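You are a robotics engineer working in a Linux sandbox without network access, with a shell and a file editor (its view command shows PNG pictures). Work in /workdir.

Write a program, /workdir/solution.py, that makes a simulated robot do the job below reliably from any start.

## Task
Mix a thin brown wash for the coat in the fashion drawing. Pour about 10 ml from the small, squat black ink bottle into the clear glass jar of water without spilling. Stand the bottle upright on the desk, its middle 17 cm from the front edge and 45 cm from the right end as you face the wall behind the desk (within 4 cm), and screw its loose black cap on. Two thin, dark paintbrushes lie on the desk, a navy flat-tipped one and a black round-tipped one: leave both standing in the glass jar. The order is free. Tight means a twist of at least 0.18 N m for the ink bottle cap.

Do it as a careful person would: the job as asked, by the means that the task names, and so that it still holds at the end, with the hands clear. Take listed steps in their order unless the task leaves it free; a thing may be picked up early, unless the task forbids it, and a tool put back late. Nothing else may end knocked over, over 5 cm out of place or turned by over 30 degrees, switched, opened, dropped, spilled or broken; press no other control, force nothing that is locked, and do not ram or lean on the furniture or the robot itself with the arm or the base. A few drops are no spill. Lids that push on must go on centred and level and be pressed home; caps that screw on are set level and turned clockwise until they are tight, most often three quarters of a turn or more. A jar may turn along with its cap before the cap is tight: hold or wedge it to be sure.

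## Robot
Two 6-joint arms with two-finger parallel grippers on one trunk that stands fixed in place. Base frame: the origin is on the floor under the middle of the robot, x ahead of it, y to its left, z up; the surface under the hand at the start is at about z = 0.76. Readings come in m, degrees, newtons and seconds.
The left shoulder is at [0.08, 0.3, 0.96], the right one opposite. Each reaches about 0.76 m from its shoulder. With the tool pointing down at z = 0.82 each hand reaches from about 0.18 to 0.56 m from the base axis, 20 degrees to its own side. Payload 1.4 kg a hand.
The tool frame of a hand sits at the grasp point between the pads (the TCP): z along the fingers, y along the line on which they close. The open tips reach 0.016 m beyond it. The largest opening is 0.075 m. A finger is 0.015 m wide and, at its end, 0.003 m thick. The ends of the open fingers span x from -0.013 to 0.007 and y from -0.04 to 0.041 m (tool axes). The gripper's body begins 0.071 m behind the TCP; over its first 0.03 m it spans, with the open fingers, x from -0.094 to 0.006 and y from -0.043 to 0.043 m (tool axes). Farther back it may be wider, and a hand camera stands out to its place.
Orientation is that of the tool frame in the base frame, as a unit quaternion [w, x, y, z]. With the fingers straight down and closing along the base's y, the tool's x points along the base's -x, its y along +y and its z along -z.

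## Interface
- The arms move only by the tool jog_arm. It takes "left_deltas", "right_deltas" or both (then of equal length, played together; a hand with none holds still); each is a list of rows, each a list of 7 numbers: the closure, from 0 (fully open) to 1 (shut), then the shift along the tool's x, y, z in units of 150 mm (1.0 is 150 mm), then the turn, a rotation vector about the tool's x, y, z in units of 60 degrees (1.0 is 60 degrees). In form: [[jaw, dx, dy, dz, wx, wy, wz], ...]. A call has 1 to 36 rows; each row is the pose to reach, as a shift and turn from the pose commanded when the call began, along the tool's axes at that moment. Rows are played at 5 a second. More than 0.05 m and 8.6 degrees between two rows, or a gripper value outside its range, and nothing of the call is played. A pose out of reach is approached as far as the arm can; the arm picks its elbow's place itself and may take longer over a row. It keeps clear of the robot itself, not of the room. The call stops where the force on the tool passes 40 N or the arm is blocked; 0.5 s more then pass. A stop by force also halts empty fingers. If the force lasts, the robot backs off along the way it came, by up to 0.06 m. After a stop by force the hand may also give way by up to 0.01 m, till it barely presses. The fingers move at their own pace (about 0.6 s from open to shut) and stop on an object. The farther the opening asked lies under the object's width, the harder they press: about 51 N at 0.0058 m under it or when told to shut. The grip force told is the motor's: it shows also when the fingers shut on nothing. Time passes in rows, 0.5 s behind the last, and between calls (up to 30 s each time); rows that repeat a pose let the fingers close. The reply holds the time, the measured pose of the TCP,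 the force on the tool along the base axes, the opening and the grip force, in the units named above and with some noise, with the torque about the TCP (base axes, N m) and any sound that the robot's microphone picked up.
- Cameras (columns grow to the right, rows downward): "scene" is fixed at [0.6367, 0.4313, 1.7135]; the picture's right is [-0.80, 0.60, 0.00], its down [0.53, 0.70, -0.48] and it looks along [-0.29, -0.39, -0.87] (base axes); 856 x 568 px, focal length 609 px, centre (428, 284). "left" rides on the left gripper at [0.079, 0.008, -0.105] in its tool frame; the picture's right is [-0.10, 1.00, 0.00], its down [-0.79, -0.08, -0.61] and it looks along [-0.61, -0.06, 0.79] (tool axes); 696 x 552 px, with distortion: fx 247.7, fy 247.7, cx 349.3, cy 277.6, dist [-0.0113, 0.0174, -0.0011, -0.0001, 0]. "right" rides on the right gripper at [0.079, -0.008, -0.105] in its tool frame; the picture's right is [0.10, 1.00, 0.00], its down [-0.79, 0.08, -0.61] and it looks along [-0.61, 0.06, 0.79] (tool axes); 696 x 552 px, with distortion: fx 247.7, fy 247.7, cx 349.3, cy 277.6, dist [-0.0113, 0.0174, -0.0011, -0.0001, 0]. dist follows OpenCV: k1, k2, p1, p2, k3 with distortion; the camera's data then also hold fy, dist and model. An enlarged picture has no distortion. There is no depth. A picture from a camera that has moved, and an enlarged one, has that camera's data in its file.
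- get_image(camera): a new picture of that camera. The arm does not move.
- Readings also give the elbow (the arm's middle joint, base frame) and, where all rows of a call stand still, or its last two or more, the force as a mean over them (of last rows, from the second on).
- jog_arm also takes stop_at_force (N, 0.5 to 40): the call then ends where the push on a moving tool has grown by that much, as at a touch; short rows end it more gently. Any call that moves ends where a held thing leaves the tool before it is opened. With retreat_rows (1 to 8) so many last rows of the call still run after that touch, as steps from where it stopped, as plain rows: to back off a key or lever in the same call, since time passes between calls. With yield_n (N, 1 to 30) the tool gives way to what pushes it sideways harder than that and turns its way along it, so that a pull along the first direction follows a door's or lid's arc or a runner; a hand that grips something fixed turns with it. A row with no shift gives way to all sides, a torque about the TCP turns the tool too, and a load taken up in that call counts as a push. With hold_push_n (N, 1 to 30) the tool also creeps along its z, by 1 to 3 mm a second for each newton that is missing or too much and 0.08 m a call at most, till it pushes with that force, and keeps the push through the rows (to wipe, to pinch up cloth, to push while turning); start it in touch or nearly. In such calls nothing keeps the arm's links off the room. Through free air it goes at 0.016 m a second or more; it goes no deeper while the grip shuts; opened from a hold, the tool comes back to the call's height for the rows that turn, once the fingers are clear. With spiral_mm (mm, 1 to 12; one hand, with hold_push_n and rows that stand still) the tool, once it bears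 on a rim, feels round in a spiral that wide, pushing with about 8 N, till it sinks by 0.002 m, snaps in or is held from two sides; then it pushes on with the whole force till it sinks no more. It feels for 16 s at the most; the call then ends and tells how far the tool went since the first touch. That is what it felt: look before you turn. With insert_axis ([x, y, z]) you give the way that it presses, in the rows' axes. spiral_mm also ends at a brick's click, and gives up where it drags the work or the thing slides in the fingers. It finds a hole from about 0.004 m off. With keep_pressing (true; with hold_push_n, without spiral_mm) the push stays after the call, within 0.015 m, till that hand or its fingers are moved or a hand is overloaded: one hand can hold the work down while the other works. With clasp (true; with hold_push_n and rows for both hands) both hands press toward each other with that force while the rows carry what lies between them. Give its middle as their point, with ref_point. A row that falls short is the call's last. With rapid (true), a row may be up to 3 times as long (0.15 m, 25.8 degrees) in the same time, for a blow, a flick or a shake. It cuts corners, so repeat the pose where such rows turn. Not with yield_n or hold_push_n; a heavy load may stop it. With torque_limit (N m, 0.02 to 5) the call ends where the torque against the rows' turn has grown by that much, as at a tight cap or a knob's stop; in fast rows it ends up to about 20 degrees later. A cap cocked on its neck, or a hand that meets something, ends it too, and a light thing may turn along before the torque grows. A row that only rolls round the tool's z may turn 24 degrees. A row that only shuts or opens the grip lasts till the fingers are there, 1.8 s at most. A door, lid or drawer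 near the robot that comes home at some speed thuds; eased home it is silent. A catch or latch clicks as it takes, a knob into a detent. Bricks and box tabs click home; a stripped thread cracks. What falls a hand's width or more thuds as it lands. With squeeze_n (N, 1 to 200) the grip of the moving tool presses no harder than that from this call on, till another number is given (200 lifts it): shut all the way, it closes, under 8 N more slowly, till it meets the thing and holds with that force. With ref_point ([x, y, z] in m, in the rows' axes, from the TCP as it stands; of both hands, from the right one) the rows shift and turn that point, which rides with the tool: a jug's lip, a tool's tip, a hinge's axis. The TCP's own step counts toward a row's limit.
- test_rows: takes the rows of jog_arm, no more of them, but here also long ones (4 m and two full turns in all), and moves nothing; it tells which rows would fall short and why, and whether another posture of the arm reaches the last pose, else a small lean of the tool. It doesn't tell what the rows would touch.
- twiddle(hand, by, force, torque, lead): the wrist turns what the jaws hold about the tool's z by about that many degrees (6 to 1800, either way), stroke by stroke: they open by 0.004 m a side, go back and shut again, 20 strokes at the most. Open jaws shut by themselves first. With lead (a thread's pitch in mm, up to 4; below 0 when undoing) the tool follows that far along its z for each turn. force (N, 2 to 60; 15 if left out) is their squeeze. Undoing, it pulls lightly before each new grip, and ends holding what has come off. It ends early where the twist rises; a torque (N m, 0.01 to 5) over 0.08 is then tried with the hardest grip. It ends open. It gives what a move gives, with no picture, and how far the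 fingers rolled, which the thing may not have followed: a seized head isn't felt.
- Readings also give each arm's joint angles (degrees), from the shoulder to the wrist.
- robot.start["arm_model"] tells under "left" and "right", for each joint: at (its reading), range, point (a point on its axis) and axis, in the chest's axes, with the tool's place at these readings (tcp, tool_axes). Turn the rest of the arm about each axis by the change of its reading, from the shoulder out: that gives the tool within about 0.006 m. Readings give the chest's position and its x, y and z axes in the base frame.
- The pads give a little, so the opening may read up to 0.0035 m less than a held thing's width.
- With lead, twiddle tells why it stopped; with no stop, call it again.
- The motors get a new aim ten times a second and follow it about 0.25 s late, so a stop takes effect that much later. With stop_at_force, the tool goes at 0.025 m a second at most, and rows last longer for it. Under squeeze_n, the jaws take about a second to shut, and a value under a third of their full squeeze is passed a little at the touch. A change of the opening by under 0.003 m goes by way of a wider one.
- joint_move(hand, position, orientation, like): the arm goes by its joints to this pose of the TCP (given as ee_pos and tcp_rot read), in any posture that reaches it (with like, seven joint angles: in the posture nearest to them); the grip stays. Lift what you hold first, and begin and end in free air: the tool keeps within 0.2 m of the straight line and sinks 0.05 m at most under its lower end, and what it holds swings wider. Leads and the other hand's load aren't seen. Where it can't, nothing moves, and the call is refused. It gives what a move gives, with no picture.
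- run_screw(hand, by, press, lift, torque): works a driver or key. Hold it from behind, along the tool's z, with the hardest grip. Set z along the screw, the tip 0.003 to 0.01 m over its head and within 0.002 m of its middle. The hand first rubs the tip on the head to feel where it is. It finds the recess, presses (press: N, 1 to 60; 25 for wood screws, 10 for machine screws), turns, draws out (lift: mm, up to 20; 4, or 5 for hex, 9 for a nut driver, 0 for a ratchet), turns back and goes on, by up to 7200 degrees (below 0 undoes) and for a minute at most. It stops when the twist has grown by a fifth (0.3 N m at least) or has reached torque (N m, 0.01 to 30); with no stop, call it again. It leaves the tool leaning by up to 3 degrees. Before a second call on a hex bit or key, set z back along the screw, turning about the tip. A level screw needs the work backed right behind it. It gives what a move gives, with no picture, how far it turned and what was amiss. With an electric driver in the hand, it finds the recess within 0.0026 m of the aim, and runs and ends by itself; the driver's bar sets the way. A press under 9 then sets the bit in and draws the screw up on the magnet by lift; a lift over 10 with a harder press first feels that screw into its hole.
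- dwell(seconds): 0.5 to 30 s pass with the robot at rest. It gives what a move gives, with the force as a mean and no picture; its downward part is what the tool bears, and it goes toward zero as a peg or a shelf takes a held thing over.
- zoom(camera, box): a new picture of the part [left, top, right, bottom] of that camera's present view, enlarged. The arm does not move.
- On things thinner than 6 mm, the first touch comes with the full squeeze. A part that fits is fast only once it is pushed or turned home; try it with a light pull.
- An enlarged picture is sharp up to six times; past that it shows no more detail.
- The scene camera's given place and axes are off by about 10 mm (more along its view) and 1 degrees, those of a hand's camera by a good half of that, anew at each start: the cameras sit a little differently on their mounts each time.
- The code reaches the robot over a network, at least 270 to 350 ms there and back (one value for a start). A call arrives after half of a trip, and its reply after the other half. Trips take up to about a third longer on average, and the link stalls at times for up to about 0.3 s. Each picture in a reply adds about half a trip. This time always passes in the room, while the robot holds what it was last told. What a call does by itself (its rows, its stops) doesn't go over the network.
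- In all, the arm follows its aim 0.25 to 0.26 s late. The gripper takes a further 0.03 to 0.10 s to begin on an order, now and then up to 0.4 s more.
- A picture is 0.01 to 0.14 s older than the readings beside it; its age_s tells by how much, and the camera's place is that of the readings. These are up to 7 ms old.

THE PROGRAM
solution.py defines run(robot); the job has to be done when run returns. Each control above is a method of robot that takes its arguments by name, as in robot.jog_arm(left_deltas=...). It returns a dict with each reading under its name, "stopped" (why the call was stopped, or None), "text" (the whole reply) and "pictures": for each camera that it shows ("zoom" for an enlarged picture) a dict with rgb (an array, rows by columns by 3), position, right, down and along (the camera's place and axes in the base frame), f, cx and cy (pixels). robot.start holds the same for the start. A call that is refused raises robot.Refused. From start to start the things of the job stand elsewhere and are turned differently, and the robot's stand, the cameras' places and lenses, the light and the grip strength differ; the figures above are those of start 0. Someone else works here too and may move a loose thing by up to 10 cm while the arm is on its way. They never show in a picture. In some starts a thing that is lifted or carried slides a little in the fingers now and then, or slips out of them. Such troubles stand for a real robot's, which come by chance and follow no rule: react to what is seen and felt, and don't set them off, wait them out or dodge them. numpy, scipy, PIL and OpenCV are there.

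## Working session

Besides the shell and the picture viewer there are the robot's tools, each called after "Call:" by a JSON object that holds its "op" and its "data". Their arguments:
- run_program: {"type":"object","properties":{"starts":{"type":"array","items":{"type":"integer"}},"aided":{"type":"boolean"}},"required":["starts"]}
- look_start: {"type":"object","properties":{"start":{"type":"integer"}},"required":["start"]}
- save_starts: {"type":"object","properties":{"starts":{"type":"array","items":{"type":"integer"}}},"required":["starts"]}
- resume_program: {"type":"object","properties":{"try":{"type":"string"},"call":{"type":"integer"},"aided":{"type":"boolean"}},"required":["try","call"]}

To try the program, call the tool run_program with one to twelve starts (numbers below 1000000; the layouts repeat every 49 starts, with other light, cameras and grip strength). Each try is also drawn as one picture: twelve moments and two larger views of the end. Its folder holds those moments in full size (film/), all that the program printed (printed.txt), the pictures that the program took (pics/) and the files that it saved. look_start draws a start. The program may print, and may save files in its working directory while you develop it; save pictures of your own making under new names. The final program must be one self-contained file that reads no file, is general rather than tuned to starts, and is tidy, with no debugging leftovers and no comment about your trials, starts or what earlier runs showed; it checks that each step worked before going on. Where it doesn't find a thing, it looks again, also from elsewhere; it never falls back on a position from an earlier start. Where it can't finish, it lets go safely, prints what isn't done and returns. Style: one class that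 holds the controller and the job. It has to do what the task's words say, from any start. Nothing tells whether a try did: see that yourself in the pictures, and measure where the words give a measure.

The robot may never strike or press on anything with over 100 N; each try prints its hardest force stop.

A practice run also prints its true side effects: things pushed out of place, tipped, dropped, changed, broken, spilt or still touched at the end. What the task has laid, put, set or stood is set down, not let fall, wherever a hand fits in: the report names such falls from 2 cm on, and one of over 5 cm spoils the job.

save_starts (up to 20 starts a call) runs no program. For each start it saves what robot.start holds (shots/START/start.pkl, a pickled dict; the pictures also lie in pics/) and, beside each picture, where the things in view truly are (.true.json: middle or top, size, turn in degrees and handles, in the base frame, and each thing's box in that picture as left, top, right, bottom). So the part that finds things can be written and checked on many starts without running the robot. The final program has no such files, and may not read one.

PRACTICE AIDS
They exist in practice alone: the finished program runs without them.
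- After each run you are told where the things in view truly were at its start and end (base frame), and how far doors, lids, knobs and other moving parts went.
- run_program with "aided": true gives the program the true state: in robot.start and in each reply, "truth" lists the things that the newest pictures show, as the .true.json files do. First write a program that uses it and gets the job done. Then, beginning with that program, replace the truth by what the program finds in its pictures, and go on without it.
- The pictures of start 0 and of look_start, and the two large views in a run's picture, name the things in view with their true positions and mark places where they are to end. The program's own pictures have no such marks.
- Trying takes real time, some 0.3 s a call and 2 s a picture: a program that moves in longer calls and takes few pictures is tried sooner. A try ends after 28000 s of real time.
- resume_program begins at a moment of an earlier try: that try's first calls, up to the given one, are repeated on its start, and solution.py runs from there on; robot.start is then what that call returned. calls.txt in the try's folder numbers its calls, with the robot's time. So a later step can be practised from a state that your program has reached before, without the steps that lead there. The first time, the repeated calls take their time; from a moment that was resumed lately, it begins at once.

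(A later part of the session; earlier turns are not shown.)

```bash
cd /workdir; for s in 92 51; do sed -n '/> lay_cap_on/,/Trouble:/p' runs/029_start$s/printed.txt | grep -v "^  \|^Trace" | cut -c1-220; done; for s in 72 74 96 59 50; do echo "== $s"; sed -n '/> lay_cap_on/,/> tighten_cap/p' runs/029_start$s/printed.txt | grep -E "press|turn_cap|close .* bottle" | cut -c1-190 | head -12; done
```

```text
[146 414s] > lay_cap_on left
[149 425s] close left cap held sup 1.00 [-0.3 -0.1  0.4] [ 0. -0. -0.] at [0.419 0.171 0.879] tilt 0.3 ([0.417, 0.169, 0.877], -59.0, 1)
[151 425s] close left bottle  sup 0.94 [ 1.6 -0.2  0.4] [ 0. -0.  0.] at [0.422 0.171 0.759] tilt 0.0 ([0.42, 0.172, 0.784], 72.0, 0)
[153 430s] close left bottle  sup 0.63 [ 0.4  0.1 -0.3] [-0.  0. -0.] at [0.422 0.171 0.759] tilt 0.0 ([0.42, 0.172, 0.784], 72.0, 0)
[161 442s] press 6 [0.3, 0.2, 9.1] M [0.12, 0.01, 0.0] z 55.0
[162 444s] press 10 [-0.4, 0.1, 13.3] M [0.09, -0.01, 0.04] z 54.7
[162 444s] > turn_cap left
[163 446s] press 14 [-0.5, 0.5, 15.8] M [0.09, 0.01, 0.07] z 54.3
[164 449s] STOPPED stopped in row 10 (left hand): the force on the tool passed its limit at 40 N (the readings are from after the stop); the commanded pose is now the measured one
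RuntimeError: the cap cannot be turned

During handling of the above exception, another exception occurred:

Refused: row 1 steps farther than a row can; nothing moved
Trouble: row 1 steps farther than a row can; nothing moved.
[159 404s] > lay_cap_on right
[161 411s] close right cap held sup 1.00 [-2.3 -0.   2.7] [-0.  0.  0.] at [ 0.362 -0.265  0.876] tilt 0.6 ([0.367, -0.27, 0.873], 46.0, 1)
[163 411s] close right bottle  sup 0.79 [-0.4  0.6 -0.1] [-0.  0.  0.] at [ 0.363 -0.266  0.76 ] tilt 0.0 ([0.367, -0.269, 0.784], -10.0, 0)
[165 416s] close right bottle  sup 0.62 [-0.3 -0.4 -0.4] [-0.  0.  0.] at [ 0.364 -0.266  0.76 ] tilt 0.0 ([0.367, -0.269, 0.784], -10.0, 0)
[175 434s] press 6 [0.4, 0.8, 11.3] M [0.17, 0.14, 0.01] z 55.8
[176 435s] press 10 [0.2, 1.0, 14.8] M [0.19, 0.17, 0.02] z 55.4
[176 435s] > turn_cap right
[177 437s] press 14 [-2.9, -0.3, 16.6] M [0.24, 0.14, -0.05] z 54.9
[178 439s] STOPPED stopped in row 5 (right hand): the force on the tool passed its limit at 40 N (the readings are from after the stop); the commanded pose is now the measured one
RuntimeError: the cap cannot be turned

During handling of the above exception, another exception occurred:

Refused: row 1 steps farther than a row can; nothing moved
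Trouble: row 1 steps farther than a row can; nothing moved.
== 72
[135 349s] close right bottle  sup 0.92 [ 1.7  0.  -0.4] [-0. -0. -0.] at [ 0.379 -0.16   0.761] tilt 0.0 ([0.384, -0.158, 0.784], -90.0, 0)
[137 354s] close right bottle  sup 0.57 [ 0.   0.2 -0.7] [-0. -0.  0.] at [ 0.379 -0.159  0.76 ] tilt 0.0 ([0.384, -0.158, 0.784], -90.0, 0)
[147 370s] press 6 [2.3, 2.9, 9.0] M [-0.02, 0.1, -0.03] z 55.3
[148 372s] press 10 [0.1, 0.0, 13.2] M [-0.03, 0.11, -0.05] z 54.5
[148 372s] > turn_cap right
[149 374s] press 14 [0.0, 1.4, 16.1] M [0.03, 0.12, -0.02] z 53.9
[151 385s] press 0 [-5.1, -0.6, 1.6] M [0.02, -0.03, -0.01] z 48.5
[156 398s] close right bottle  sup 0.82 [-0.7  0.4  0.3] [-0. -0.  0.] at [ 0.372 -0.162  0.76 ] tilt 0.0 ([0.378, -0.16, 0.784], -101.0, 0)
[161 408s] close right bottle  sup 0.77 [ 0.7 -0.2  1.6] [ 0. -0. -0.] at [ 0.373 -0.162  0.762] tilt 0.0 ([0.378, -0.16, 0.784], -101.0, 0)
[167 418s] > turn_cap right
[168 420s] press 14 [0.7, -0.1, 11.3] M [0.01, -0.05, -0.01] z 49.6
[170 431s] press 0 [-5.0, -0.6, -0.3] M [0.01, -0.06, -0.03] z 49.6
== 74
[139 377s] close right bottle  sup 0.83 [-0.5 -1.   0.3] [ 0. -0.  0.] at [ 0.391 -0.203  0.76 ] tilt 0.0 ([0.389, -0.201, 0.784], 9.0, 0)
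[141 382s] close right bottle  sup 0.58 [ 0.5  0.  -0.6] [-0.  0. -0.] at [ 0.391 -0.203  0.759] tilt 0.0 ([0.389, -0.201, 0.784], 9.0, 0)
[151 398s] press 6 [1.0, 1.8, 10.9] M [0.14, 0.11, 0.02] z 56.1
[152 400s] press 10 [-1.1, 0.3, 13.4] M [0.09, 0.07, 0.03] z 55.6
[152 400s] > turn_cap right
[153 402s] press 14 [-1.8, -0.2, 17.4] M [0.13, 0.09, -0.03] z 55.2
[155 412s] press 0 [1.2, 0.3, 0.1] M [0.03, -0.04, -0.01] z 48.7
[160 425s] close right bottle  sup 0.85 [-1.2  1.6  0.5] [-0. -0. -0.] at [ 0.386 -0.202  0.76 ] tilt 0.0 ([0.385, -0.2, 0.784], 3.0, 0)
[162 430s] close right bottle  sup 0.70 [ 0.5 -0.5  1. ] [-0. -0. -0.] at [ 0.387 -0.203  0.761] tilt 0.0 ([0.385, -0.2, 0.784], 3.0, 0)
[167 440s] > turn_cap right
[168 443s] press 14 [2.8, 0.7, 12.1] M [0.01, 0.08, 0.01] z 50.2
[170 453s] press 0 [-1.3, 1.1, 1.2] M [0.05, -0.01, -0.03] z 50.0
== 96
[137 358s] close right bottle  sup 0.85 [-0.2 -0.3  0.3] [ 0. -0.  0.] at [ 0.384 -0.125  0.759] tilt 0.0 ([0.388, -0.122, 0.784], 92.0, 0)
[139 363s] close right bottle  sup 0.63 [ 0.1 -0.2 -0.4] [-0.  0. -0.] at [ 0.384 -0.125  0.759] tilt 0.0 ([0.388, -0.122, 0.784], 92.0, 0)
[149 380s] press 6 [-0.2, 0.6, 9.2] M [-0.01, 0.14, -0.07] z 54.3
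[150 382s] press 10 [2.0, 1.8, 13.9] M [-0.03, 0.21, 0.02] z 53.6
[150 382s] > turn_cap right
[151 384s] press 14 [0.0, 0.1, 15.5] M [0.03, 0.13, -0.01] z 52.5
[153 395s] press 0 [0.6, 0.5, 0.4] M [0.06, -0.05, 0.05] z 49.0
[159 409s] close right bottle  sup 0.68 [0.7 0.3 1.9] [-0. -0.  0.] at [ 0.374 -0.129  0.762] tilt 0.0 ([0.378, -0.126, 0.784], 81.0, 0)
[162 416s] close right bottle  sup 0.62 [ 0.7 -0.3  0.7] [ 0. -0. -0.] at [ 0.375 -0.129  0.763] tilt 0.0 ([0.378, -0.126, 0.784], 81.0, 0)
[167 425s] > turn_cap right
[168 428s] press 14 [1.3, -0.2, 8.4] M [-0.09, 0.03, -0.06] z 49.1
[170 438s] press 0 [2.4, 2.0, 1.0] M [-0.03, 0.05, -0.04] z 49.6
== 59
[136 387s] close right bottle  sup 0.86 [ 2.5 -0.8 -0.7] [-0. -0. -0.] at [ 0.404 -0.1    0.761] tilt 0.0 ([0.4, -0.102, 0.784], 101.0, 0)
[138 392s] close right bottle  sup 0.63 [-0.2  0.5 -0.5] [-0. -0. -0.] at [ 0.404 -0.099  0.76 ] tilt 0.0 ([0.4, -0.102, 0.784], 101.0, 0)
[148 407s] press 6 [2.2, 0.9, 10.0] M [0.06, 0.18, 0.01] z 55.5
[149 409s] press 10 [-0.5, 0.7, 12.3] M [0.04, 0.14, 0.0] z 54.7
[149 409s] > turn_cap right
[150 412s] press 14 [-0.4, 0.5, 16.3] M [0.0, 0.2, 0.0] z 53.9
[152 422s] press 0 [3.2, 0.1, 0.8] M [0.03, 0.0, 0.02] z 48.4
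[159 439s] close right bottle  sup 0.87 [ 0.3 -0.9  0.7] [-0. -0. -0.] at [ 0.4   -0.102  0.761] tilt 0.0 ([0.397, -0.104, 0.784], 96.0, 0)
[162 444s] close right bottle  sup 0.74 [0.9 0.4 1.4] [-0. -0. -0.] at [ 0.401 -0.102  0.762] tilt 0.0 ([0.397, -0.104, 0.784], 96.0, 0)
[164 450s] > turn_cap right
[165 452s] press 14 [0.2, 0.5, 13.6] M [0.0, 0.02, -0.04] z 49.8
[167 463s] press 0 [-2.8, -1.8, -0.2] M [0.08, 0.02, 0.01] z 50.3
== 50
[243 655s] close right bottle  sup 0.89 [1.8 0.8 0.2] [0. 0. 0.] at [ 0.397 -0.116  0.76 ] tilt 0.0 ([0.387, -0.117, 0.784], 41.0, 0)
[245 660s] close right bottle  sup 0.63 [-0.4 -0.4 -0.5] [-0. -0.  0.] at [ 0.397 -0.117  0.76 ] tilt 0.0 ([0.387, -0.117, 0.784], 41.0, 0)
[251 671s] press 6 [2.5, 1.5, 9.9] M [0.06, 0.09, 0.06] z 55.7
[252 673s] press 10 [2.4, 1.5, 12.6] M [0.1, 0.11, 0.03] z 55.3
[252 673s] > turn_cap right
[253 675s] press 14 [-0.7, -1.0, 16.0] M [0.05, 0.09, 0.05] z 54.8
[255 686s] press 0 [-0.6, -0.6, -0.2] M [0.09, -0.04, 0.0] z 48.1
[261 700s] close right bottle  sup 0.78 [-0.1  0.9  0.8] [-0. -0. -0.] at [ 0.395 -0.116  0.761] tilt 0.0 ([0.385, -0.116, 0.784], 38.0, 0)
[263 705s] close right bottle  sup 0.76 [ 0.7 -0.3  1.3] [-0. -0. -0.] at [ 0.396 -0.116  0.762] tilt 0.0 ([0.385, -0.116, 0.784], 38.0, 0)
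[267 713s] > turn_cap right
[268 716s] press 14 [2.9, 2.5, 12.1] M [0.09, 0.07, 0.04] z 50.9
[270 727s] press 0 [-1.6, 0.6, -0.3] M [0.1, -0.05, 0.03] z 50.6
```

```bash
cd /workdir && ls && ls src dev && wc -l src/* && cat dev/build.sh dev/mk.sh
```

```text
__pycache__
dev
pics
runs
shots
solution.py
src
start0
view
dev:
build.sh
core.py
devbase.py
e1.py
e10.py
e2.py
e3.py
e4.py
e5.py
e6.py
e7.py
e8.py
e9.py
ed.py
empty.py
exp2.py
exp3.py
full.py
kin.py
ld.py
mk.sh
mock.py
mont.py
py
reg.py
summ.py
summ2.py
t.py
t10.py
t11.py
t12.py
t13.py
t14.py
t15.py
t16.py
t17.py
t18.py
t19.py
t2.py
t20.py
t21.py
t22.py
t23.py
t24.py
t25.py
t26.py
t27.py
t28.py
t29.py
t3.py
t30.py
t31.py
t32.py
t33.py
t34.py
t35.py
t36.py
t37.py
t38.py
t39.py
t4.py
t5.py
t6.py
t7.py
t8.py
t9.py
util.py
variants.txt
views.py

src:
10_head.py
20_geom.py
30_vision.py
40_find.py
42_things.py
50_control.py
60_survey.py
70_handle.py
80_job.py
90_run.py
    77 src/10_head.py
   237 src/20_geom.py
   187 src/30_vision.py
    38 src/40_find.py
   276 src/42_things.py
   337 src/50_control.py
   223 src/60_survey.py
   344 src/70_handle.py
   517 src/80_job.py
     4 src/90_run.py
  2240 total
#!/bin/bash
cd /workdir; cat src/[1-8]*.py ${1:-src/90_run.py} > solution.py; cat src/[1-8]*.py > dev/core.py; python3 -m py_compile solution.py && echo built
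#!/bin/bash
cd /workdir; cat dev/devbase.py $1 > /tmp/tail.py; dev/build.sh /tmp/tail.py
```

```bash
cd /workdir && cat src/10_head* src/20_geom* src/50_control*
```

```text
"""Mix an ink wash: pour the ink, cap the bottle and stand it at its place, stand two brushes in the jar.

The arms' readings are off by degrees, so the job begins with a survey: the hand cameras are located against
the grain of the desk as the scene camera sees it, which calibrates all cameras and both arms in one frame.
Lengths are in metres, angles in degrees, poses are 4 x 4 matrices in the base frame.
"""
from itertools import islice, product
from types import SimpleNamespace

import cv2
import numpy as np
from scipy import ndimage
from scipy.optimize import least_squares
from scipy.spatial.distance import cdist
from scipy.spatial.transform import Rotation

EX, EY, EZ = np.eye(3)
DESK = 0.76

# The robot.
SIDE = {'left': 1, 'right': -1}
OTHER = {'left': 'right', 'right': 'left'}
LINKS = (((0.02, 0, 0), EY), ((0, 0, 0.264), EY), ((-0.06, 0, 0.245), EY), ((0, 0, 0.074), EX), ((0, 0, 0.1663), EZ))
JOINT_AXES = (2, 1, 1, 1, 0, 2)
TCP_OFFSET = 0.044
LIMITS = np.array([[-120, 120], [-88, 118], [20, 175], [-88, 88], [-88, 88], [-118, 118]], float)
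FRICTION = np.array([0.15, 0.6, 0.43, 0.32, 0.28, 0.3])      # how far a joint rests short of its aim
STIFFNESS = np.radians([80, 80, 80, 10, 10, 10])             # N m per degree
SAG = np.array([0, 0.07, 0.05, 0.5, 0.3, 0])                 # unread bending per N m of gravity
PLAY = np.array([0, 0.05, 0.0, 0.12, 0.04, 0])               # unread play that gravity takes up
MASSES = ((1, (0, 0, 0.13), 1.2), (2, (-0.05, 0, 0.125), 0.8), (3, (0, 0, 0.05), 0.4), (4, (0, 0, 0.03), 0.35),
          (5, (0, 0, -0.09), 0.6))
OPEN = 0.075
TIP, PAD = 0.016, np.array([-0.002, 0, 0.007])                # the fingers' end, and the middle of their pads
FINGER_TIPS = np.array([[0.006, -0.039, 0.0155], [0.006, 0.039, 0.0155]])
# Usual errors of an arm: joint zeros, turn and shift of its camera, turn and shift of its foot (degrees, mm).
ERROR_MEAN = np.r_[0, -0.1, -0.2, np.zeros(10), -0.9, 0, 0, 0, -2.5]
ERROR_SPREAD = np.r_[0.35, 0.35, 0.55, 2.8, 2, 2, 0.5, 0.5, 0.5, 5, 5, 9, 0.2, 0.3, 0.2, 12, 2, 3]
SLACK = 0.14                                                 # unread play of the first joint

# The room: boxes in the desk's frame that the arms keep out of (lamps, tall things at the back, wall, trolley).
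KEEP_OUT = (((0.24, 0.32, 1.215), (2, 0.53, 3)), ((0.42, 0.1, 1.215), (2, 0.53, 3)), ((0.24, 1.5, 1.1), (2, 3, 3)),
            ((0.52, -2, 0), (2, 3, DESK + 0.11)), ((0.39, -2, 0), (2, 0.35, DESK + 0.07)), ((0.64, -2, 0), (2, 3, 3)),
            ((0.1, -2, 0), (2, -0.03, DESK + 0.12)))

# The things. Turned shapes are (radius, height) from the bottom up; the bottle's is its black part above the label.
BOTTLE = np.array([(0, 24), (22.7, 24), (22.7, 27), (21.5, 30), (18.5, 33.5), (14, 36.3), (10.5, 37.5), (10.5, 48),
                   (0, 48)]) / 1000
CAPPED = np.r_[BOTTLE[:6], np.array([(13.3, 36.6), (13.3, 49.3), (12.6, 50), (0, 50)]) / 1000]
CAP = np.array([(0, 0), (12.6, 0), (13.3, 0.7), (13.3, 12), (0, 12)]) / 1000
JAR_RADIUS, JAR_HEIGHT, JAR_MOUTH, JAR_FLOOR, WATER_RADIUS = 0.04, 0.108, 0.031, 0.007, 0.0375
SURFACE = np.array([(0, -0.0001), (WATER_RADIUS, -0.0001), (WATER_RADIUS, 0), (0, 0)])
# From the tip of the bristles: where the ferrule begins, where the dark handle begins and ends, the whole length.
BRUSHES = {'black brush': (0.012, 0.043, 0.16, 0.16), 'navy brush': (0.01, 0.045, 0.192, 0.201)}
BRUSH_RADIUS = 0.0023
BOTTLE_WIDTH, BOTTLE_HEIGHT, CAPPED_HEIGHT, LIP = 0.0454, 0.048, 0.05, np.array([-0.0095, 0, 0.048])
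CAP_WIDTH, CAP_HEIGHT, BITE = 0.0266, 0.012, 0.0105          # the fingers reach so far down the cap's side
POSTS = {'jar': (0.042, DESK + 0.11), 'bottle': (0.024, DESK + 0.051), 'cap': (0.014, DESK + 0.012)}
WIDTHS = {'bottle': BOTTLE_WIDTH, 'cap': CAP_WIDTH, **{name: 2 * BRUSH_RADIUS for name in BRUSHES}}
SQUEEZES = {'bottle': 55, 'cap': 45, **dict.fromkeys(BRUSHES, 35)}
WEIGHTS = {'bottle': 0.9}
CLEARANCE = 0.017                                            # the fingers open by so much more than a thing's width
# Balls (place along the thing's axis, radius) that cover a thing in the hand.
COVERS = {'bottle': np.array([(0.022, 0.032)]), 'cap': np.array([(0.006, 0.015)]),
          **{name: np.c_[np.linspace(0, sizes[3], 15), np.full(15, 0.004)] for name, sizes in BRUSHES.items()}}
HIGH_FLOOR, LOW_FLOOR = DESK + 0.13, DESK + 0.008    # how low the arms go before and after the things are known

# The job.
GOAL = np.array([0.17, 0.45, DESK])                  # the bottle's place in the desk's frame
POUR_TILT = 90.5                                     # at which about 10 ml have left the bottle
THROW = 0.005                                        # the lip stays short of the jar's middle, as the stream falls forward
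TIGHT = 0.35                                         # N m, with a margin for the wrist's friction
THREAD = 400                                         # more than the cap turns from the neck to its seat
DRAG = 0.08                                          # how far a cap out of reach is drawn at a time
STROKE = 14                                          # how far the cap can be turned either way beside a second hand
HEADINGS = np.arange(-180, 180, 15.0)
PATIENCE = 2800                                      # seconds after which nothing is tried anew


# ---------------------------------------------------------------- geometry

def unit(v):
    v = np.asarray(v, float)
    return v / np.linalg.norm(v, axis=-1, keepdims=True)


def rot(axis, angle):
    """Rotation matrices about one axis, for any array of angles."""
    k = np.cross(np.eye(3), unit(axis))
    a = np.radians(np.asarray(angle, float))[..., None, None]
    return np.eye(3) + np.sin(a) * k + (1 - np.cos(a)) * (k @ k)


def turn_of(R):
    return np.degrees(Rotation.from_matrix(R).as_rotvec())


def turned(vector):
    return Rotation.from_rotvec(np.radians(vector)).as_matrix()


def pose(R=np.eye(3), p=np.zeros(3)):
    R, p = np.asarray(R, float), np.asarray(p, float)
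    T = np.zeros(np.broadcast_shapes(R.shape[:-2], p.shape[:-1]) + (4, 4))
    T[..., :3, :3], T[..., :3, 3], T[..., 3, 3] = R, p, 1
    return T


def inv(T):
    Rt = np.swapaxes(T[..., :3, :3], -1, -2)
    return pose(Rt, -(Rt @ T[..., :3, 3:])[..., 0])


def apply(T, points):
    """Carries a point, or rows of points, by one pose or by many."""
    points = np.asarray(points, float)
    if points.ndim == 1:
        return T[..., :3, :3] @ points + T[..., :3, 3]
    return points @ np.swapaxes(T[..., :3, :3], -1, -2) + T[..., None, :3, 3]


def shifted(T, step):
    return pose(p=step) @ T


def pivot(R, point):
    return pose(p=point) @ pose(R) @ pose(p=-np.asarray(point, float))


def between(A, B, n):
    """n + 1 poses from A to B, on a straight line."""
    t = np.linspace(0, 1, n + 1)[:, None]
    return pose(turned(t * turn_of(B[:3, :3] @ A[:3, :3].T)) @ A[:3, :3], A[:3, 3] + t * (B[:3, 3] - A[:3, 3]))


def leaning(heading, lean):
    """Tool axes with the fingers down, closing level, and leaning toward a heading, the camera behind them."""
    return rot(EZ, heading) @ rot(EY, 180 - np.asarray(lean, float))


def heading_of(v):
    return np.degrees(np.arctan2(v[..., 1], v[..., 0]))


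def wrap(angle):
    return (angle + 180) % 360 - 180


def grid(*axes):
    return [a.ravel() for a in np.meshgrid(*axes, indexing='ij')]


def on_desk(xy, height=0.0):
    xy = np.asarray(xy, float)[..., :2]
    return np.concatenate([xy, np.full(xy.shape[:-1] + (1,), DESK + height)], -1)


# ---------------------------------------------------------------- the arms

def shoulder(hand):
    return np.array([0.06, 0.3 * SIDE[hand], 0.96])


def chain(hand, q):
    """The frames of the six joints and of the TCP."""
    q = np.asarray(q, float)
    frames = [pose(rot(EZ, q[..., 0]), shoulder(hand))]
    for j, (offset, axis) in enumerate(LINKS):
        frames.append(frames[-1] @ pose(rot(axis, q[..., j + 1]), offset))
    return frames + [frames[-1] @ pose(p=TCP_OFFSET * EX)]


def forward(hand, q):
    return chain(hand, q)[-1]


def inverse(hand, T):
    """Joint angles, elbow up, for poses of the TCP; NaN where the arm is too short."""
    R = T[..., :3, :3]
    w = T[..., :3, 3] - TCP_OFFSET * R[..., 0] - LINKS[4][0][2] * R[..., 2] - shoulder(hand)
    q1 = heading_of(w)
    L = rot(EZ, -q1) @ R
    q5 = -np.degrees(np.arcsin(np.clip(L[..., 1, 2], -1, 1)))
    pitch = np.arctan2(L[..., 0, 2], L[..., 2, 2])
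    q6 = heading_of((rot(EX, -q5) @ rot(EY, -np.degrees(pitch)) @ L)[..., 0])
    r = np.hypot(w[..., 0], w[..., 1]) - LINKS[0][0][0] - LINKS[3][0][2] * np.sin(pitch)
    h = w[..., 2] - LINKS[3][0][2] * np.cos(pitch)
    a, b = LINKS[1][0][2], np.linalg.norm(LINKS[2][0])
    c = (r * r + h * h - a * a - b * b) / (2 * a * b)
    bend = np.arccos(np.where(np.abs(c) <= 1, c, np.nan))
    q2 = np.degrees(np.arctan2(r, h) - np.arctan2(b * np.sin(bend), a + b * c))
    q3 = np.degrees(bend + np.arctan2(-LINKS[2][0][0], LINKS[2][0][2]))
    return np.stack([q1, q2, q3, wrap(np.degrees(pitch) - q2 - q3), q5, q6], -1)


def joint_room(q):
    """Degrees left to the nearest joint end."""
    return np.nan_to_num(np.minimum(q - LIMITS[:, 0], LIMITS[:, 1] - q).min(-1), nan=-99)


def sag(hand, q):
    """The bending under the arm's own weight that the joint readings miss."""
    frames = chain(hand, q)
    torque = np.zeros(np.shape(q))
    for link, centre, mass in MASSES:
        point = apply(frames[link], centre)
        for j in range(1, link + 1):
            moment = np.cross(point - frames[j][..., :3, 3], -9.81 * mass * EZ)
            torque[..., j] += (moment * frames[j][..., :3, JOINT_AXES[j]]).sum(-1)
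    return SAG * torque + PLAY * np.tanh(torque / 0.02)


def bending(hand, q):
    """How far each joint must be led for the TCP to press down with one newton."""
    frames = chain(hand, q)
    return np.stack([(np.cross(frames[-1][..., :3, 3] - frame[..., :3, 3], -EZ) * frame[..., :3, axis]).sum(-1)
                     for frame, axis in zip(frames, JOINT_AXES)], -1) / STIFFNESS


def camera_mount(hand):
    along = unit([-0.6096, -0.0597 * SIDE[hand], 0.7905])
    right = np.array([-0.0975 * SIDE[hand], 0.9952, 0])
    right = unit(right - along * (along @ right))
    return pose(np.c_[right, np.cross(along, right), along], (0.0793, 0.0078 * SIDE[hand], -0.105))


def finger_points(opening):
    """Points all over the two wedge-shaped fingers, in the tool frame."""
    points = []
    for z in (0.016, 0.009, 0.0, -0.01, -0.024, -0.038, -0.054):
        back = np.interp(z, (-0.054, -0.038, 0.016), (-0.096, -0.058, -0.007))
        thick = np.interp(z, (-0.052, -0.01, 0.016), (0.027, 0.0065, 0.003))
        for x in np.linspace(back, 0.006, 2 + int((0.006 - back) / 0.016)):
            points += [(x, s * (opening / 2 + t), z) for s in (-1, 1) for t in (0, thick)]
    return np.array(points)


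def hand_balls(hand, opening):
    """The hand as balls (x, y, z, radius) in the tool frame: fingers, body, motor and camera."""
    fingers = finger_points(opening)
    balls = [(x, y, -0.077, 0.013) for x in np.linspace(-0.088, -0.003, 5) for y in np.linspace(-0.034, 0.034, 4)]
    balls += [(x, s * (opening / 2 + 0.02), -0.063, 0.01) for x in np.linspace(-0.09, 0, 5) for s in (-1, 1)]
    balls += [(-0.044, 0, z, 0.032) for z in (-0.11, -0.135, -0.16)] + [(-0.084, 0, -0.098, 0.018)]
    balls += [(x, 0.004 * SIDE[hand], -0.124, 0.009) for x in np.linspace(-0.005, 0.065, 6)]
    balls += [(0.0865, (0.008 + y) * SIDE[hand], -0.123, 0.0165) for y in (-0.005, 0.005)]
    return np.r_[np.c_[fingers, np.zeros(len(fingers))], balls]


ARM_BALLS = ((4, (-0.035, 0, 0), 0.04), (4, (-0.072, 0, 0), 0.04), (3, (0, 0, 0), 0.05), (3, (0, 0, 0.035), 0.045),
             (2, (-0.06, 0, 0.19), 0.04), (2, (-0.06, 0, 0.14), 0.04), (2, (-0.06, 0, 0.09), 0.042),
             (2, (-0.05, 0, 0.04), 0.05), (2, (0, 0, 0), 0.055))


def post_distance(points, centre, radius, top):
    """Distance to an upright cylinder that stands on the desk."""
    out = np.hypot(points[..., 0] - centre[0], points[..., 1] - centre[1]) - radius
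    up = points[..., 2] - top
    return np.hypot(np.maximum(out, 0), np.maximum(up, 0)) + np.minimum(np.maximum(out, up), 0)


def box_distance(points, low, high):
    d = np.maximum(np.asarray(low) - points, points - np.asarray(high))
    return np.linalg.norm(np.maximum(d, 0), axis=-1) + np.minimum(d.max(-1), 0)


def cap_at(top, heading=0.0):
    """The frame of a cap with its opening down."""
    return pose(leaning(heading, 0), top)


def placings(spots):
    """The motions that carry a thing from the origin to each spot, turned by each of the headings."""
    return pose(rot(EZ, HEADINGS), spots[:, None] * (1, 1, 0)).reshape(-1, 4, 4)


def pinches(point, R):
    """Tool poses with these axes that put the fingers' lowest corners on either side of a point."""
    corner = np.clip(-4 * R[..., 2, :1], -1, 1) * 0.006 * EX + TIP * EZ
    return pose(R, point - (R @ corner[..., None])[..., 0])


def between_pads(T):
    """A turned thing's pose in the tool frame, once the pads have centred it and set it across their line."""
    z = unit(T[:3, 2] * (1, 0, 1))
    return pose(np.c_[np.cross(EY, z), EY, z], T[:3, 3] * (1, 0, 1))


def tilt_of(T):
    """How far a frame's z is off the vertical, up or down."""
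    return np.degrees(np.arccos(np.minimum(np.abs(T[..., 2, 2]), 1)))


def backed(T, back, up=0.0):
    """A tool pose drawn back along its fingers, and raised."""
    return shifted(T @ pose(p=-back * EZ), up * EZ)


def around(point, radius):
    return point + radius * np.r_[np.eye(3), -np.eye(3)]


def hover(T):
    """Where a hand waits before it closes in on the desk."""
    return backed(T, 0.04, 0.02)


def lifted(T):
    """Where a hand is with a thing just off the desk."""
    return backed(T, 0.016, 0.016)


def aside(T):
    """Where a leaning hand waits to slide in level with the desk."""
    return shifted(T, 0.012 * EZ - 0.075 * unit(T[..., :3, 2] * (1, 1, 0)))


class InkWash:
    """The controller and the job."""

    def __init__(self, robot):
        self.robot = robot
        self.now = robot.start
        self.errors = {hand: ERROR_MEAN.copy() for hand in SIDE}
        self.aim = {hand: self.joints(hand) for hand in SIDE}
        self.press = {hand: 0.0 for hand in SIDE}
        self.command = dict(self.aim)                        # the aim and the lead for the press together
        self.adrift = {hand: True for hand in SIDE}          # whether the command is only guessed
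        self.slack = {hand: 0.0 for hand in SIDE}
        self.jaw = {hand: OPEN for hand in SIDE}
        self.held = {hand: None for hand in SIDE}            # a thing's name and its pose in the tool frame
        self.random = np.random.default_rng(0)
        self.lenses = robot.start['pictures']
        self.scene = make_view(self.lenses['scene']).T
        self.plan = make_plan((0.1, -0.66), (0.88, 0.66), 0.001)
        self.reference = None
        self.fixes = []                                      # where hand cameras were located against the desk
< truncated lines 337-388 >
...cp(hand) @ self.mount(hand)

    def solve(self, hand, T):
        """The joint readings at which the TCP truly is at T."""
        q = inverse(hand, inv(self.foot(hand, self.errors[hand])) @ T)
        return q - self.errors[hand][:6] - sag(hand, q) - self.slack[hand] * np.eye(6)[0]

    # ------------------------------------------------------------ free room

    def load(self, hand, loaded=True):
        """What a hand carries, as balls in the tool frame."""
        if not (loaded and self.held[hand]):
            return np.zeros((0, 4))
        balls = COVERS[self.held[hand].name]
        return np.c_[apply(self.held[hand].T, balls[:, :1] * EZ), balls[:, 1]]

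    def balls(self, hand, q, opening=None, loaded=True):
        """Centres and radii of balls that cover an arm, its hand and its load."""
        frames = self.true_chain(hand, q)
        own = np.r_[self.load(hand, loaded), hand_balls(hand, self.opening(hand) if opening is None else opening)]
        arm = np.stack([apply(frames[link], centre) for link, centre, _ in ARM_BALLS], -2)
        return (np.concatenate([apply(frames[-1], own[:, :3]), arm], -2),
                np.r_[own[:, 3], [radius for _, _, radius in ARM_BALLS]])

    def room(self, hand, q, opening=None, ignore=(), loaded=True, other=None):
        """The least distance from an arm to anything, for each set of joint angles. The 'other' arm and posts
        may be ignored by name, the 'desk' as far as fingers and load are concerned, and 'fingers' among themselves."""
        q = np.atleast_2d(q)
        result = np.full(len(q), -1.0)
        others, other_radii = self.balls(OTHER[hand], self.joints(OTHER[hand]) if other is None else other, None, loaded)
        for chunk in np.array_split(np.nonzero(joint_room(q) > 0)[0], 1 + len(q) // 400):
            if not len(chunk):
                continue
            p, radius = self.balls(hand, q[chunk], opening, loaded)
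            d = np.minimum(box_distance(p, (-0.11, -0.41, 0.82), (0.125, 0.41, 0.9)) - 0.01,
                           post_distance(p, (0, 0), 0.04, 2.0))
            d = np.minimum(d, post_distance(p, (0, 0), 0.1, 0.9))
            frames = chain(hand, q[chunk])
            elbow = frames[2][:, None, :3, 3] - shoulder(hand)
            own = p[:, :-len(ARM_BALLS)] - shoulder(hand)
            share = np.clip((own * elbow).sum(-1) / (elbow * elbow).sum(-1), -0.3, 1)[..., None]
            d[:, :-len(ARM_BALLS)] = np.minimum(d[:, :-len(ARM_BALLS)], np.linalg.norm(own - share * elbow, axis=-1) - 0.065)
            high = ('desk' in ignore) * (len(self.load(hand, loaded)) + len(finger_points(0)))
            d[:, high:] = np.minimum(d[:, high:], p[:, high:, 2] - self.floor)
            if self.desk is not None:
                local = apply(inv(self.desk), p)
                for box in KEEP_OUT:
                    d = np.minimum(d, box_distance(local, *box))
            for name, post in self.posts.items():
                if name not in ignore:
                    d = np.minimum(d, post_distance(p, *post))
            d = (d - radius).min(-1)
            d = np.minimum(d, (inv(frames[0]) @ frames[3])[:, 0, 3] - 0.04)      # the wrist stays ahead of the shoulder
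            if 'other' not in ignore:
                sizes = radius[:, None] + other_radii
                sizes[sizes == 0] -= 'fingers' in ignore
                for k in np.nonzero(box_distance(p, others.min(0), others.max(0)).min(-1) < 0.13)[0]:
                    d[k] = min(d[k], (cdist(p[k], others) - sizes).min() - 0.005)
            result[chunk] = d
        return result

    @staticmethod
    def joint_line(a, b):
        return np.linspace(a, b, 2 + int(np.abs(b - a).max() / 1.5))

    def line(self, hand, A, B):
        steps = max(np.linalg.norm(B[:3, 3] - A[:3, 3]) / 0.005, np.linalg.norm(turn_of(B[:3, :3] @ A[:3, :3].T)) / 2)
        return self.solve(hand, between(A, B, 1 + int(steps)))

    def level_line(self, hand, a, b):
        """A straight line between two sets of joint angles, turning about the vertical the way the joints would."""
        poses = self.true_chain(hand, self.joint_line(a, b))[-1]
        swing = wrap(np.diff(heading_of(poses[:, :3, 1]))).sum()
        middle = pose(rot(EZ, swing / 2) @ poses[0, :3, :3], poses[[0, -1], :3, 3].mean(0))
        return np.r_[self.line(hand, poses[0], middle), self.line(hand, middle, poses[-1])]

    def leeway(self, hand, path):
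        """The least room along a path, apart from its ends, near which it may come as close as they are."""
        if joint_room(path).min() <= 0 or np.abs(np.diff(path, axis=0)).max() > 12:
            return -1.0
        room = self.room(hand, path)
        run = np.r_[0, np.cumsum(np.linalg.norm(np.diff(forward(hand, path)[:, :3, 3], axis=0), axis=1))]
        need = np.minimum(room[0] + 0.15 * run, room[-1] + 0.15 * (run[-1] - run)) - 0.002
        return room[room < need].min(initial=1.0)

    def posture_between(self, a, b):
        return a + (b - a) * self.random.uniform(0, 1, 6) + self.random.normal(0, (15, 12, 12, 20, 15, 25))

    def detours(self, hand, begin, goal):
        """Stops on the way through a narrow place, found by growing a tree of free moves from either end."""
        trees = [[[begin]], [[goal]]]
        for _ in range(600):
            aim, reached = self.posture_between(begin, goal), []
            for tree in trees:
                stops = min(tree, key=lambda stops: np.abs(stops[-1] - aim).sum())
                line = self.joint_line(stops[-1], aim)
                room = self.room(hand, line)
                count = np.argmin(np.r_[room >= min(room[0], 0.008), False])
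                if count > 3:
                    tree.append(stops + [line[count - 1]])
                    if count == len(line):
                        reached.append(tree[-1])
            if len(reached) == 2:
                yield reached[0][1:] + reached[1][-2:0:-1]

    def route(self, hand, goal, level=False):
        """A free path to the goal's joint angles: low with a load, else above the jar's height if it can be.
        A level one turns the load only about the vertical."""
        begin = self.joints(hand)
        A, B = self.true_chain(hand, begin)[-1], self.true_chain(hand, goal)[-1]

        def join(stops):
            return np.concatenate([self.level_line(hand, a, b) if level else self.joint_line(a, b)
                                   for a, b in zip(stops, stops[1:])])

        def raised(T, q, height, inward):
            to_foot = unit((shoulder(hand) - T[:3, 3]) * (1, 1, 0))
            for more in (0, 0.03, 0.06):
                up = self.solve(hand, shifted(T, max(height - T[2, 3], 0) * EZ + (inward + more) * to_foot))
                if joint_room(up) > 1:
                    return up
            return q

        def options():
            low = self.held[hand] or np.linalg.norm(B[:2, 3] - A[:2, 3]) < 0.08
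            for height in DESK + np.array([0, 7, 10, 13, 17, 21, 25] if low else [17, 21, 25, 13, 9, 0]) / 100:
                for inward in (0, 0.04):
                    yield [raised(A, begin, height, inward), raised(B, goal, height, inward)]
            for _ in range(400 if level else 60):
                height, inward = DESK + self.random.uniform(0.03, 0.24, 2), self.random.uniform(0, 0.08, 2)
                first, last = raised(A, begin, height[0], inward[0]), raised(B, goal, height[1], inward[1])
                if level:
                    halfway = self.true_chain(hand, (first + last) / 2)[-1]
                    R = rot(EZ, heading_of(halfway[:3, 1]) - heading_of(A[:3, 1])) @ A[:3, :3]
                    middle = self.solve(hand, pose(R, halfway[:3, 3] + self.random.normal(0, (0.08, 0.08, 0.03))))
                else:
                    middle = self.posture_between(first, last)
                if joint_room(middle) > 0:
                    yield [first, middle, last]
            if not level:
                yield from self.detours(hand, begin, goal)

        margin, most, best = 0.012 if self.held[hand] else 0.025, 0.004, None
        for k, stops in enumerate(options()):
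            path = join([begin, *stops, goal])
            leeway = self.leeway(hand, path)
            if leeway > most:
                most, best = leeway, path
            if best is not None and most >= margin * min(1, 30 / (k + 16)):
                break
        return best

    # ------------------------------------------------------------ moving

    def send(self, hand, aims, jaws=None, press=None, **options):
        """Plays joint angles as rows. The soft joints are led on by what a load, or pressing down, bends them."""
        aims = np.array(aims)
        jaws = np.full(len(aims), self.jaw[hand]) if jaws is None else jaws
        forces = np.linspace(self.press[hand], self.press[hand] if press is None else press, len(aims) + 1)[1:]
        weight = WEIGHTS.get(self.held[hand].name, 0) if self.held[hand] else 0
        commands = aims + (forces[:, None] - weight) * bending(hand, aims)
        steps = inv(forward(hand, self.command[hand])) @ forward(hand, commands)
        rows = np.c_[1 - np.clip(jaws, 0, OPEN) / OPEN, steps[:, :3, 3] / 0.15, turn_of(steps[:, :3, :3]) / 60]
        before = self.joints(hand)
        reply = self.call('jog_arm', **{hand + '_deltas': rows.tolist()}, **options)
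        self.jaw[hand], self.press[hand], self.aim[hand], self.command[hand] = jaws[-1], forces[-1], aims[-1], commands[-1]
        for step in np.diff(np.r_[before[0], aims[2:-4, 0], self.joints(hand)[0]]):
            self.slack[hand] = float(np.clip(self.slack[hand] - step, -SLACK, SLACK))
        self.adrift[hand] = bool(reply['stopped']) or np.abs(self.lead(hand)).max() > 4 + forces[-1] / 3
        if self.adrift[hand]:
            self.aim[hand] = self.joints(hand)
        return reply

    def lead(self, hand):
        """How far the joints' aim is ahead of them."""
        return self.aim[hand] - self.joints(hand)

    def anchor(self, hand):
        """Makes the commanded pose known again, by commanding the present one outright."""
        q = self.joints(hand)
        T = forward(hand, q)
        x, y, z, w = Rotation.from_matrix(T[:3, :3]).as_quat()
        try:
            self.call('joint_move', hand=hand, position=T[:3, 3].tolist(), orientation=[w, x, y, z])
        except self.robot.Refused:
            pass
        self.aim[hand], self.command[hand], self.press[hand], self.adrift[hand] = q, q, 0.0, False

    def follow(self, hand, path, speed=1.0, **options):
        """Runs along a path of joint angles, easing in and out and leading each joint by its friction."""
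        if self.adrift[hand]:
            self.anchor(hand)
        T = forward(hand, path)
        run = np.maximum(np.linalg.norm(np.diff(T[:, :3, 3], axis=0), axis=1) / 0.032,
                         np.linalg.norm(turn_of(T[1:, :3, :3] @ inv(T[:-1])[:, :3, :3]), axis=1) / 6.5)
        run = np.r_[0, np.cumsum(np.maximum(run, np.abs(np.diff(path, axis=0)).max(1) / 8) + 1e-6)] / speed
        count = int(np.ceil(run[-1])) + 2
        pace = np.minimum(np.minimum(np.arange(1, count + 1), np.arange(count, 0, -1)) / 2.0, 1)
        marks = np.cumsum(pace) / pace.sum() * run[-1]
        stops = np.stack([np.interp(marks, run, path[:, j]) for j in range(6)], -1)
        lead, last, aims = self.lead(hand), path[0].copy(), []
        for q in stops:
            moved = np.abs(q - last) > 0.08
            way = np.sign(q - last)
            kept = np.clip(lead * way, 0.5 * FRICTION, 1.3 * FRICTION)
            lead = np.where(moved, way * np.where(lead * way > 0, kept, 0.75 * FRICTION), lead)
            last = np.where(moved, q, last)
            aims.append(np.clip(q + lead, LIMITS[:, 0] - 3, LIMITS[:, 1]))
        for part in np.array_split(np.array(aims), 1 + (len(aims) - 1) // 36):
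            reply = self.send(hand, part, **options)
            if self.adrift[hand]:
                return reply['stopped'] or 'it fell short'
        return None

    def settle(self, hand, T, tolerance=0.0008, point=np.zeros(3)):
        """Creeps against the joints' friction till a point of the tool is where the pose T has it."""
        for _ in range(7):
            q = self.joints(hand)
            true = self.true_chain(hand, q + np.r_[np.zeros((1, 6)), 0.01 * np.eye(6)])[-1]
            miss = apply(T, point) - apply(true[0], point)
            twist = turn_of(T[:3, :3] @ true[0, :3, :3].T)
            if np.linalg.norm(miss) < tolerance and np.linalg.norm(twist) < 1000 * tolerance:
                break
            J = np.c_[(apply(true[1:], point) - apply(true[0], point)) * 1000,
                      turn_of(true[1:, :3, :3] @ true[0, :3, :3].T) * 0.7].T / 0.01
            lead = self.lead(hand)
            cost = np.full(6, 0.3)
            for _ in range(3):
                step = np.linalg.solve(J.T @ J + np.diag(cost), J.T @ np.r_[miss * 1000, twist * 0.7])
                cost = np.where(step * lead < 0, np.maximum(cost, 2.5), cost)
            way = np.sign(step)
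            lead = np.where(np.abs(step) > 0.04, way * np.maximum(lead * way + 0.03, 0.7 * FRICTION) + step, lead)
            lead = np.clip(lead, -1.5 - 2 * FRICTION, 1.5 + 2 * FRICTION)
            if self.send(hand, [np.clip(q + lead, LIMITS[:, 0] - 3, LIMITS[:, 1])])['stopped']:
                break
        return np.linalg.norm(apply(T, point) - apply(self.tcp(hand), point))

    def travel(self, hand, goal, level=False, speed=1.0):
        """Goes through free room to joint angles or to a pose."""
        goal = self.solve(hand, goal) if np.ndim(goal) == 2 else goal
        path = self.route(hand, goal, level) if joint_room(goal) > 0 else None
        if path is None:
            raise RuntimeError(f'the {hand} hand finds no free way')
        stopped = self.follow(hand, path, speed)
        if stopped:
            raise RuntimeError(f'the {hand} hand was stopped: {stopped}')

    def slide(self, hand, T, speed=0.4, tolerance=None, point=np.zeros(3), **options):
        """Goes straight to a pose nearby; tells why it was stopped, if it was."""
        path = self.line(hand, self.tcp(hand), T)
        if np.isnan(path).any():
            goal = self.solve(hand, T)
            if np.isnan(goal).any():
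                raise RuntimeError(f'the {hand} hand cannot reach that far')
            path = self.joint_line(self.joints(hand), goal)
        stopped = self.follow(hand, np.clip(path, LIMITS[:, 0] - 3, LIMITS[:, 1]), speed, **options)
        if tolerance and not stopped:
            self.settle(hand, T, tolerance, point)
        return stopped

    def grip(self, hand, opening, force=200, rows=3):
        """Opens or shuts the fingers where they are; gives the opening reached."""
        self.send(hand, [self.aim[hand]] * rows, np.full(rows, opening), squeeze_n=force)
        return self.opening(hand)
```

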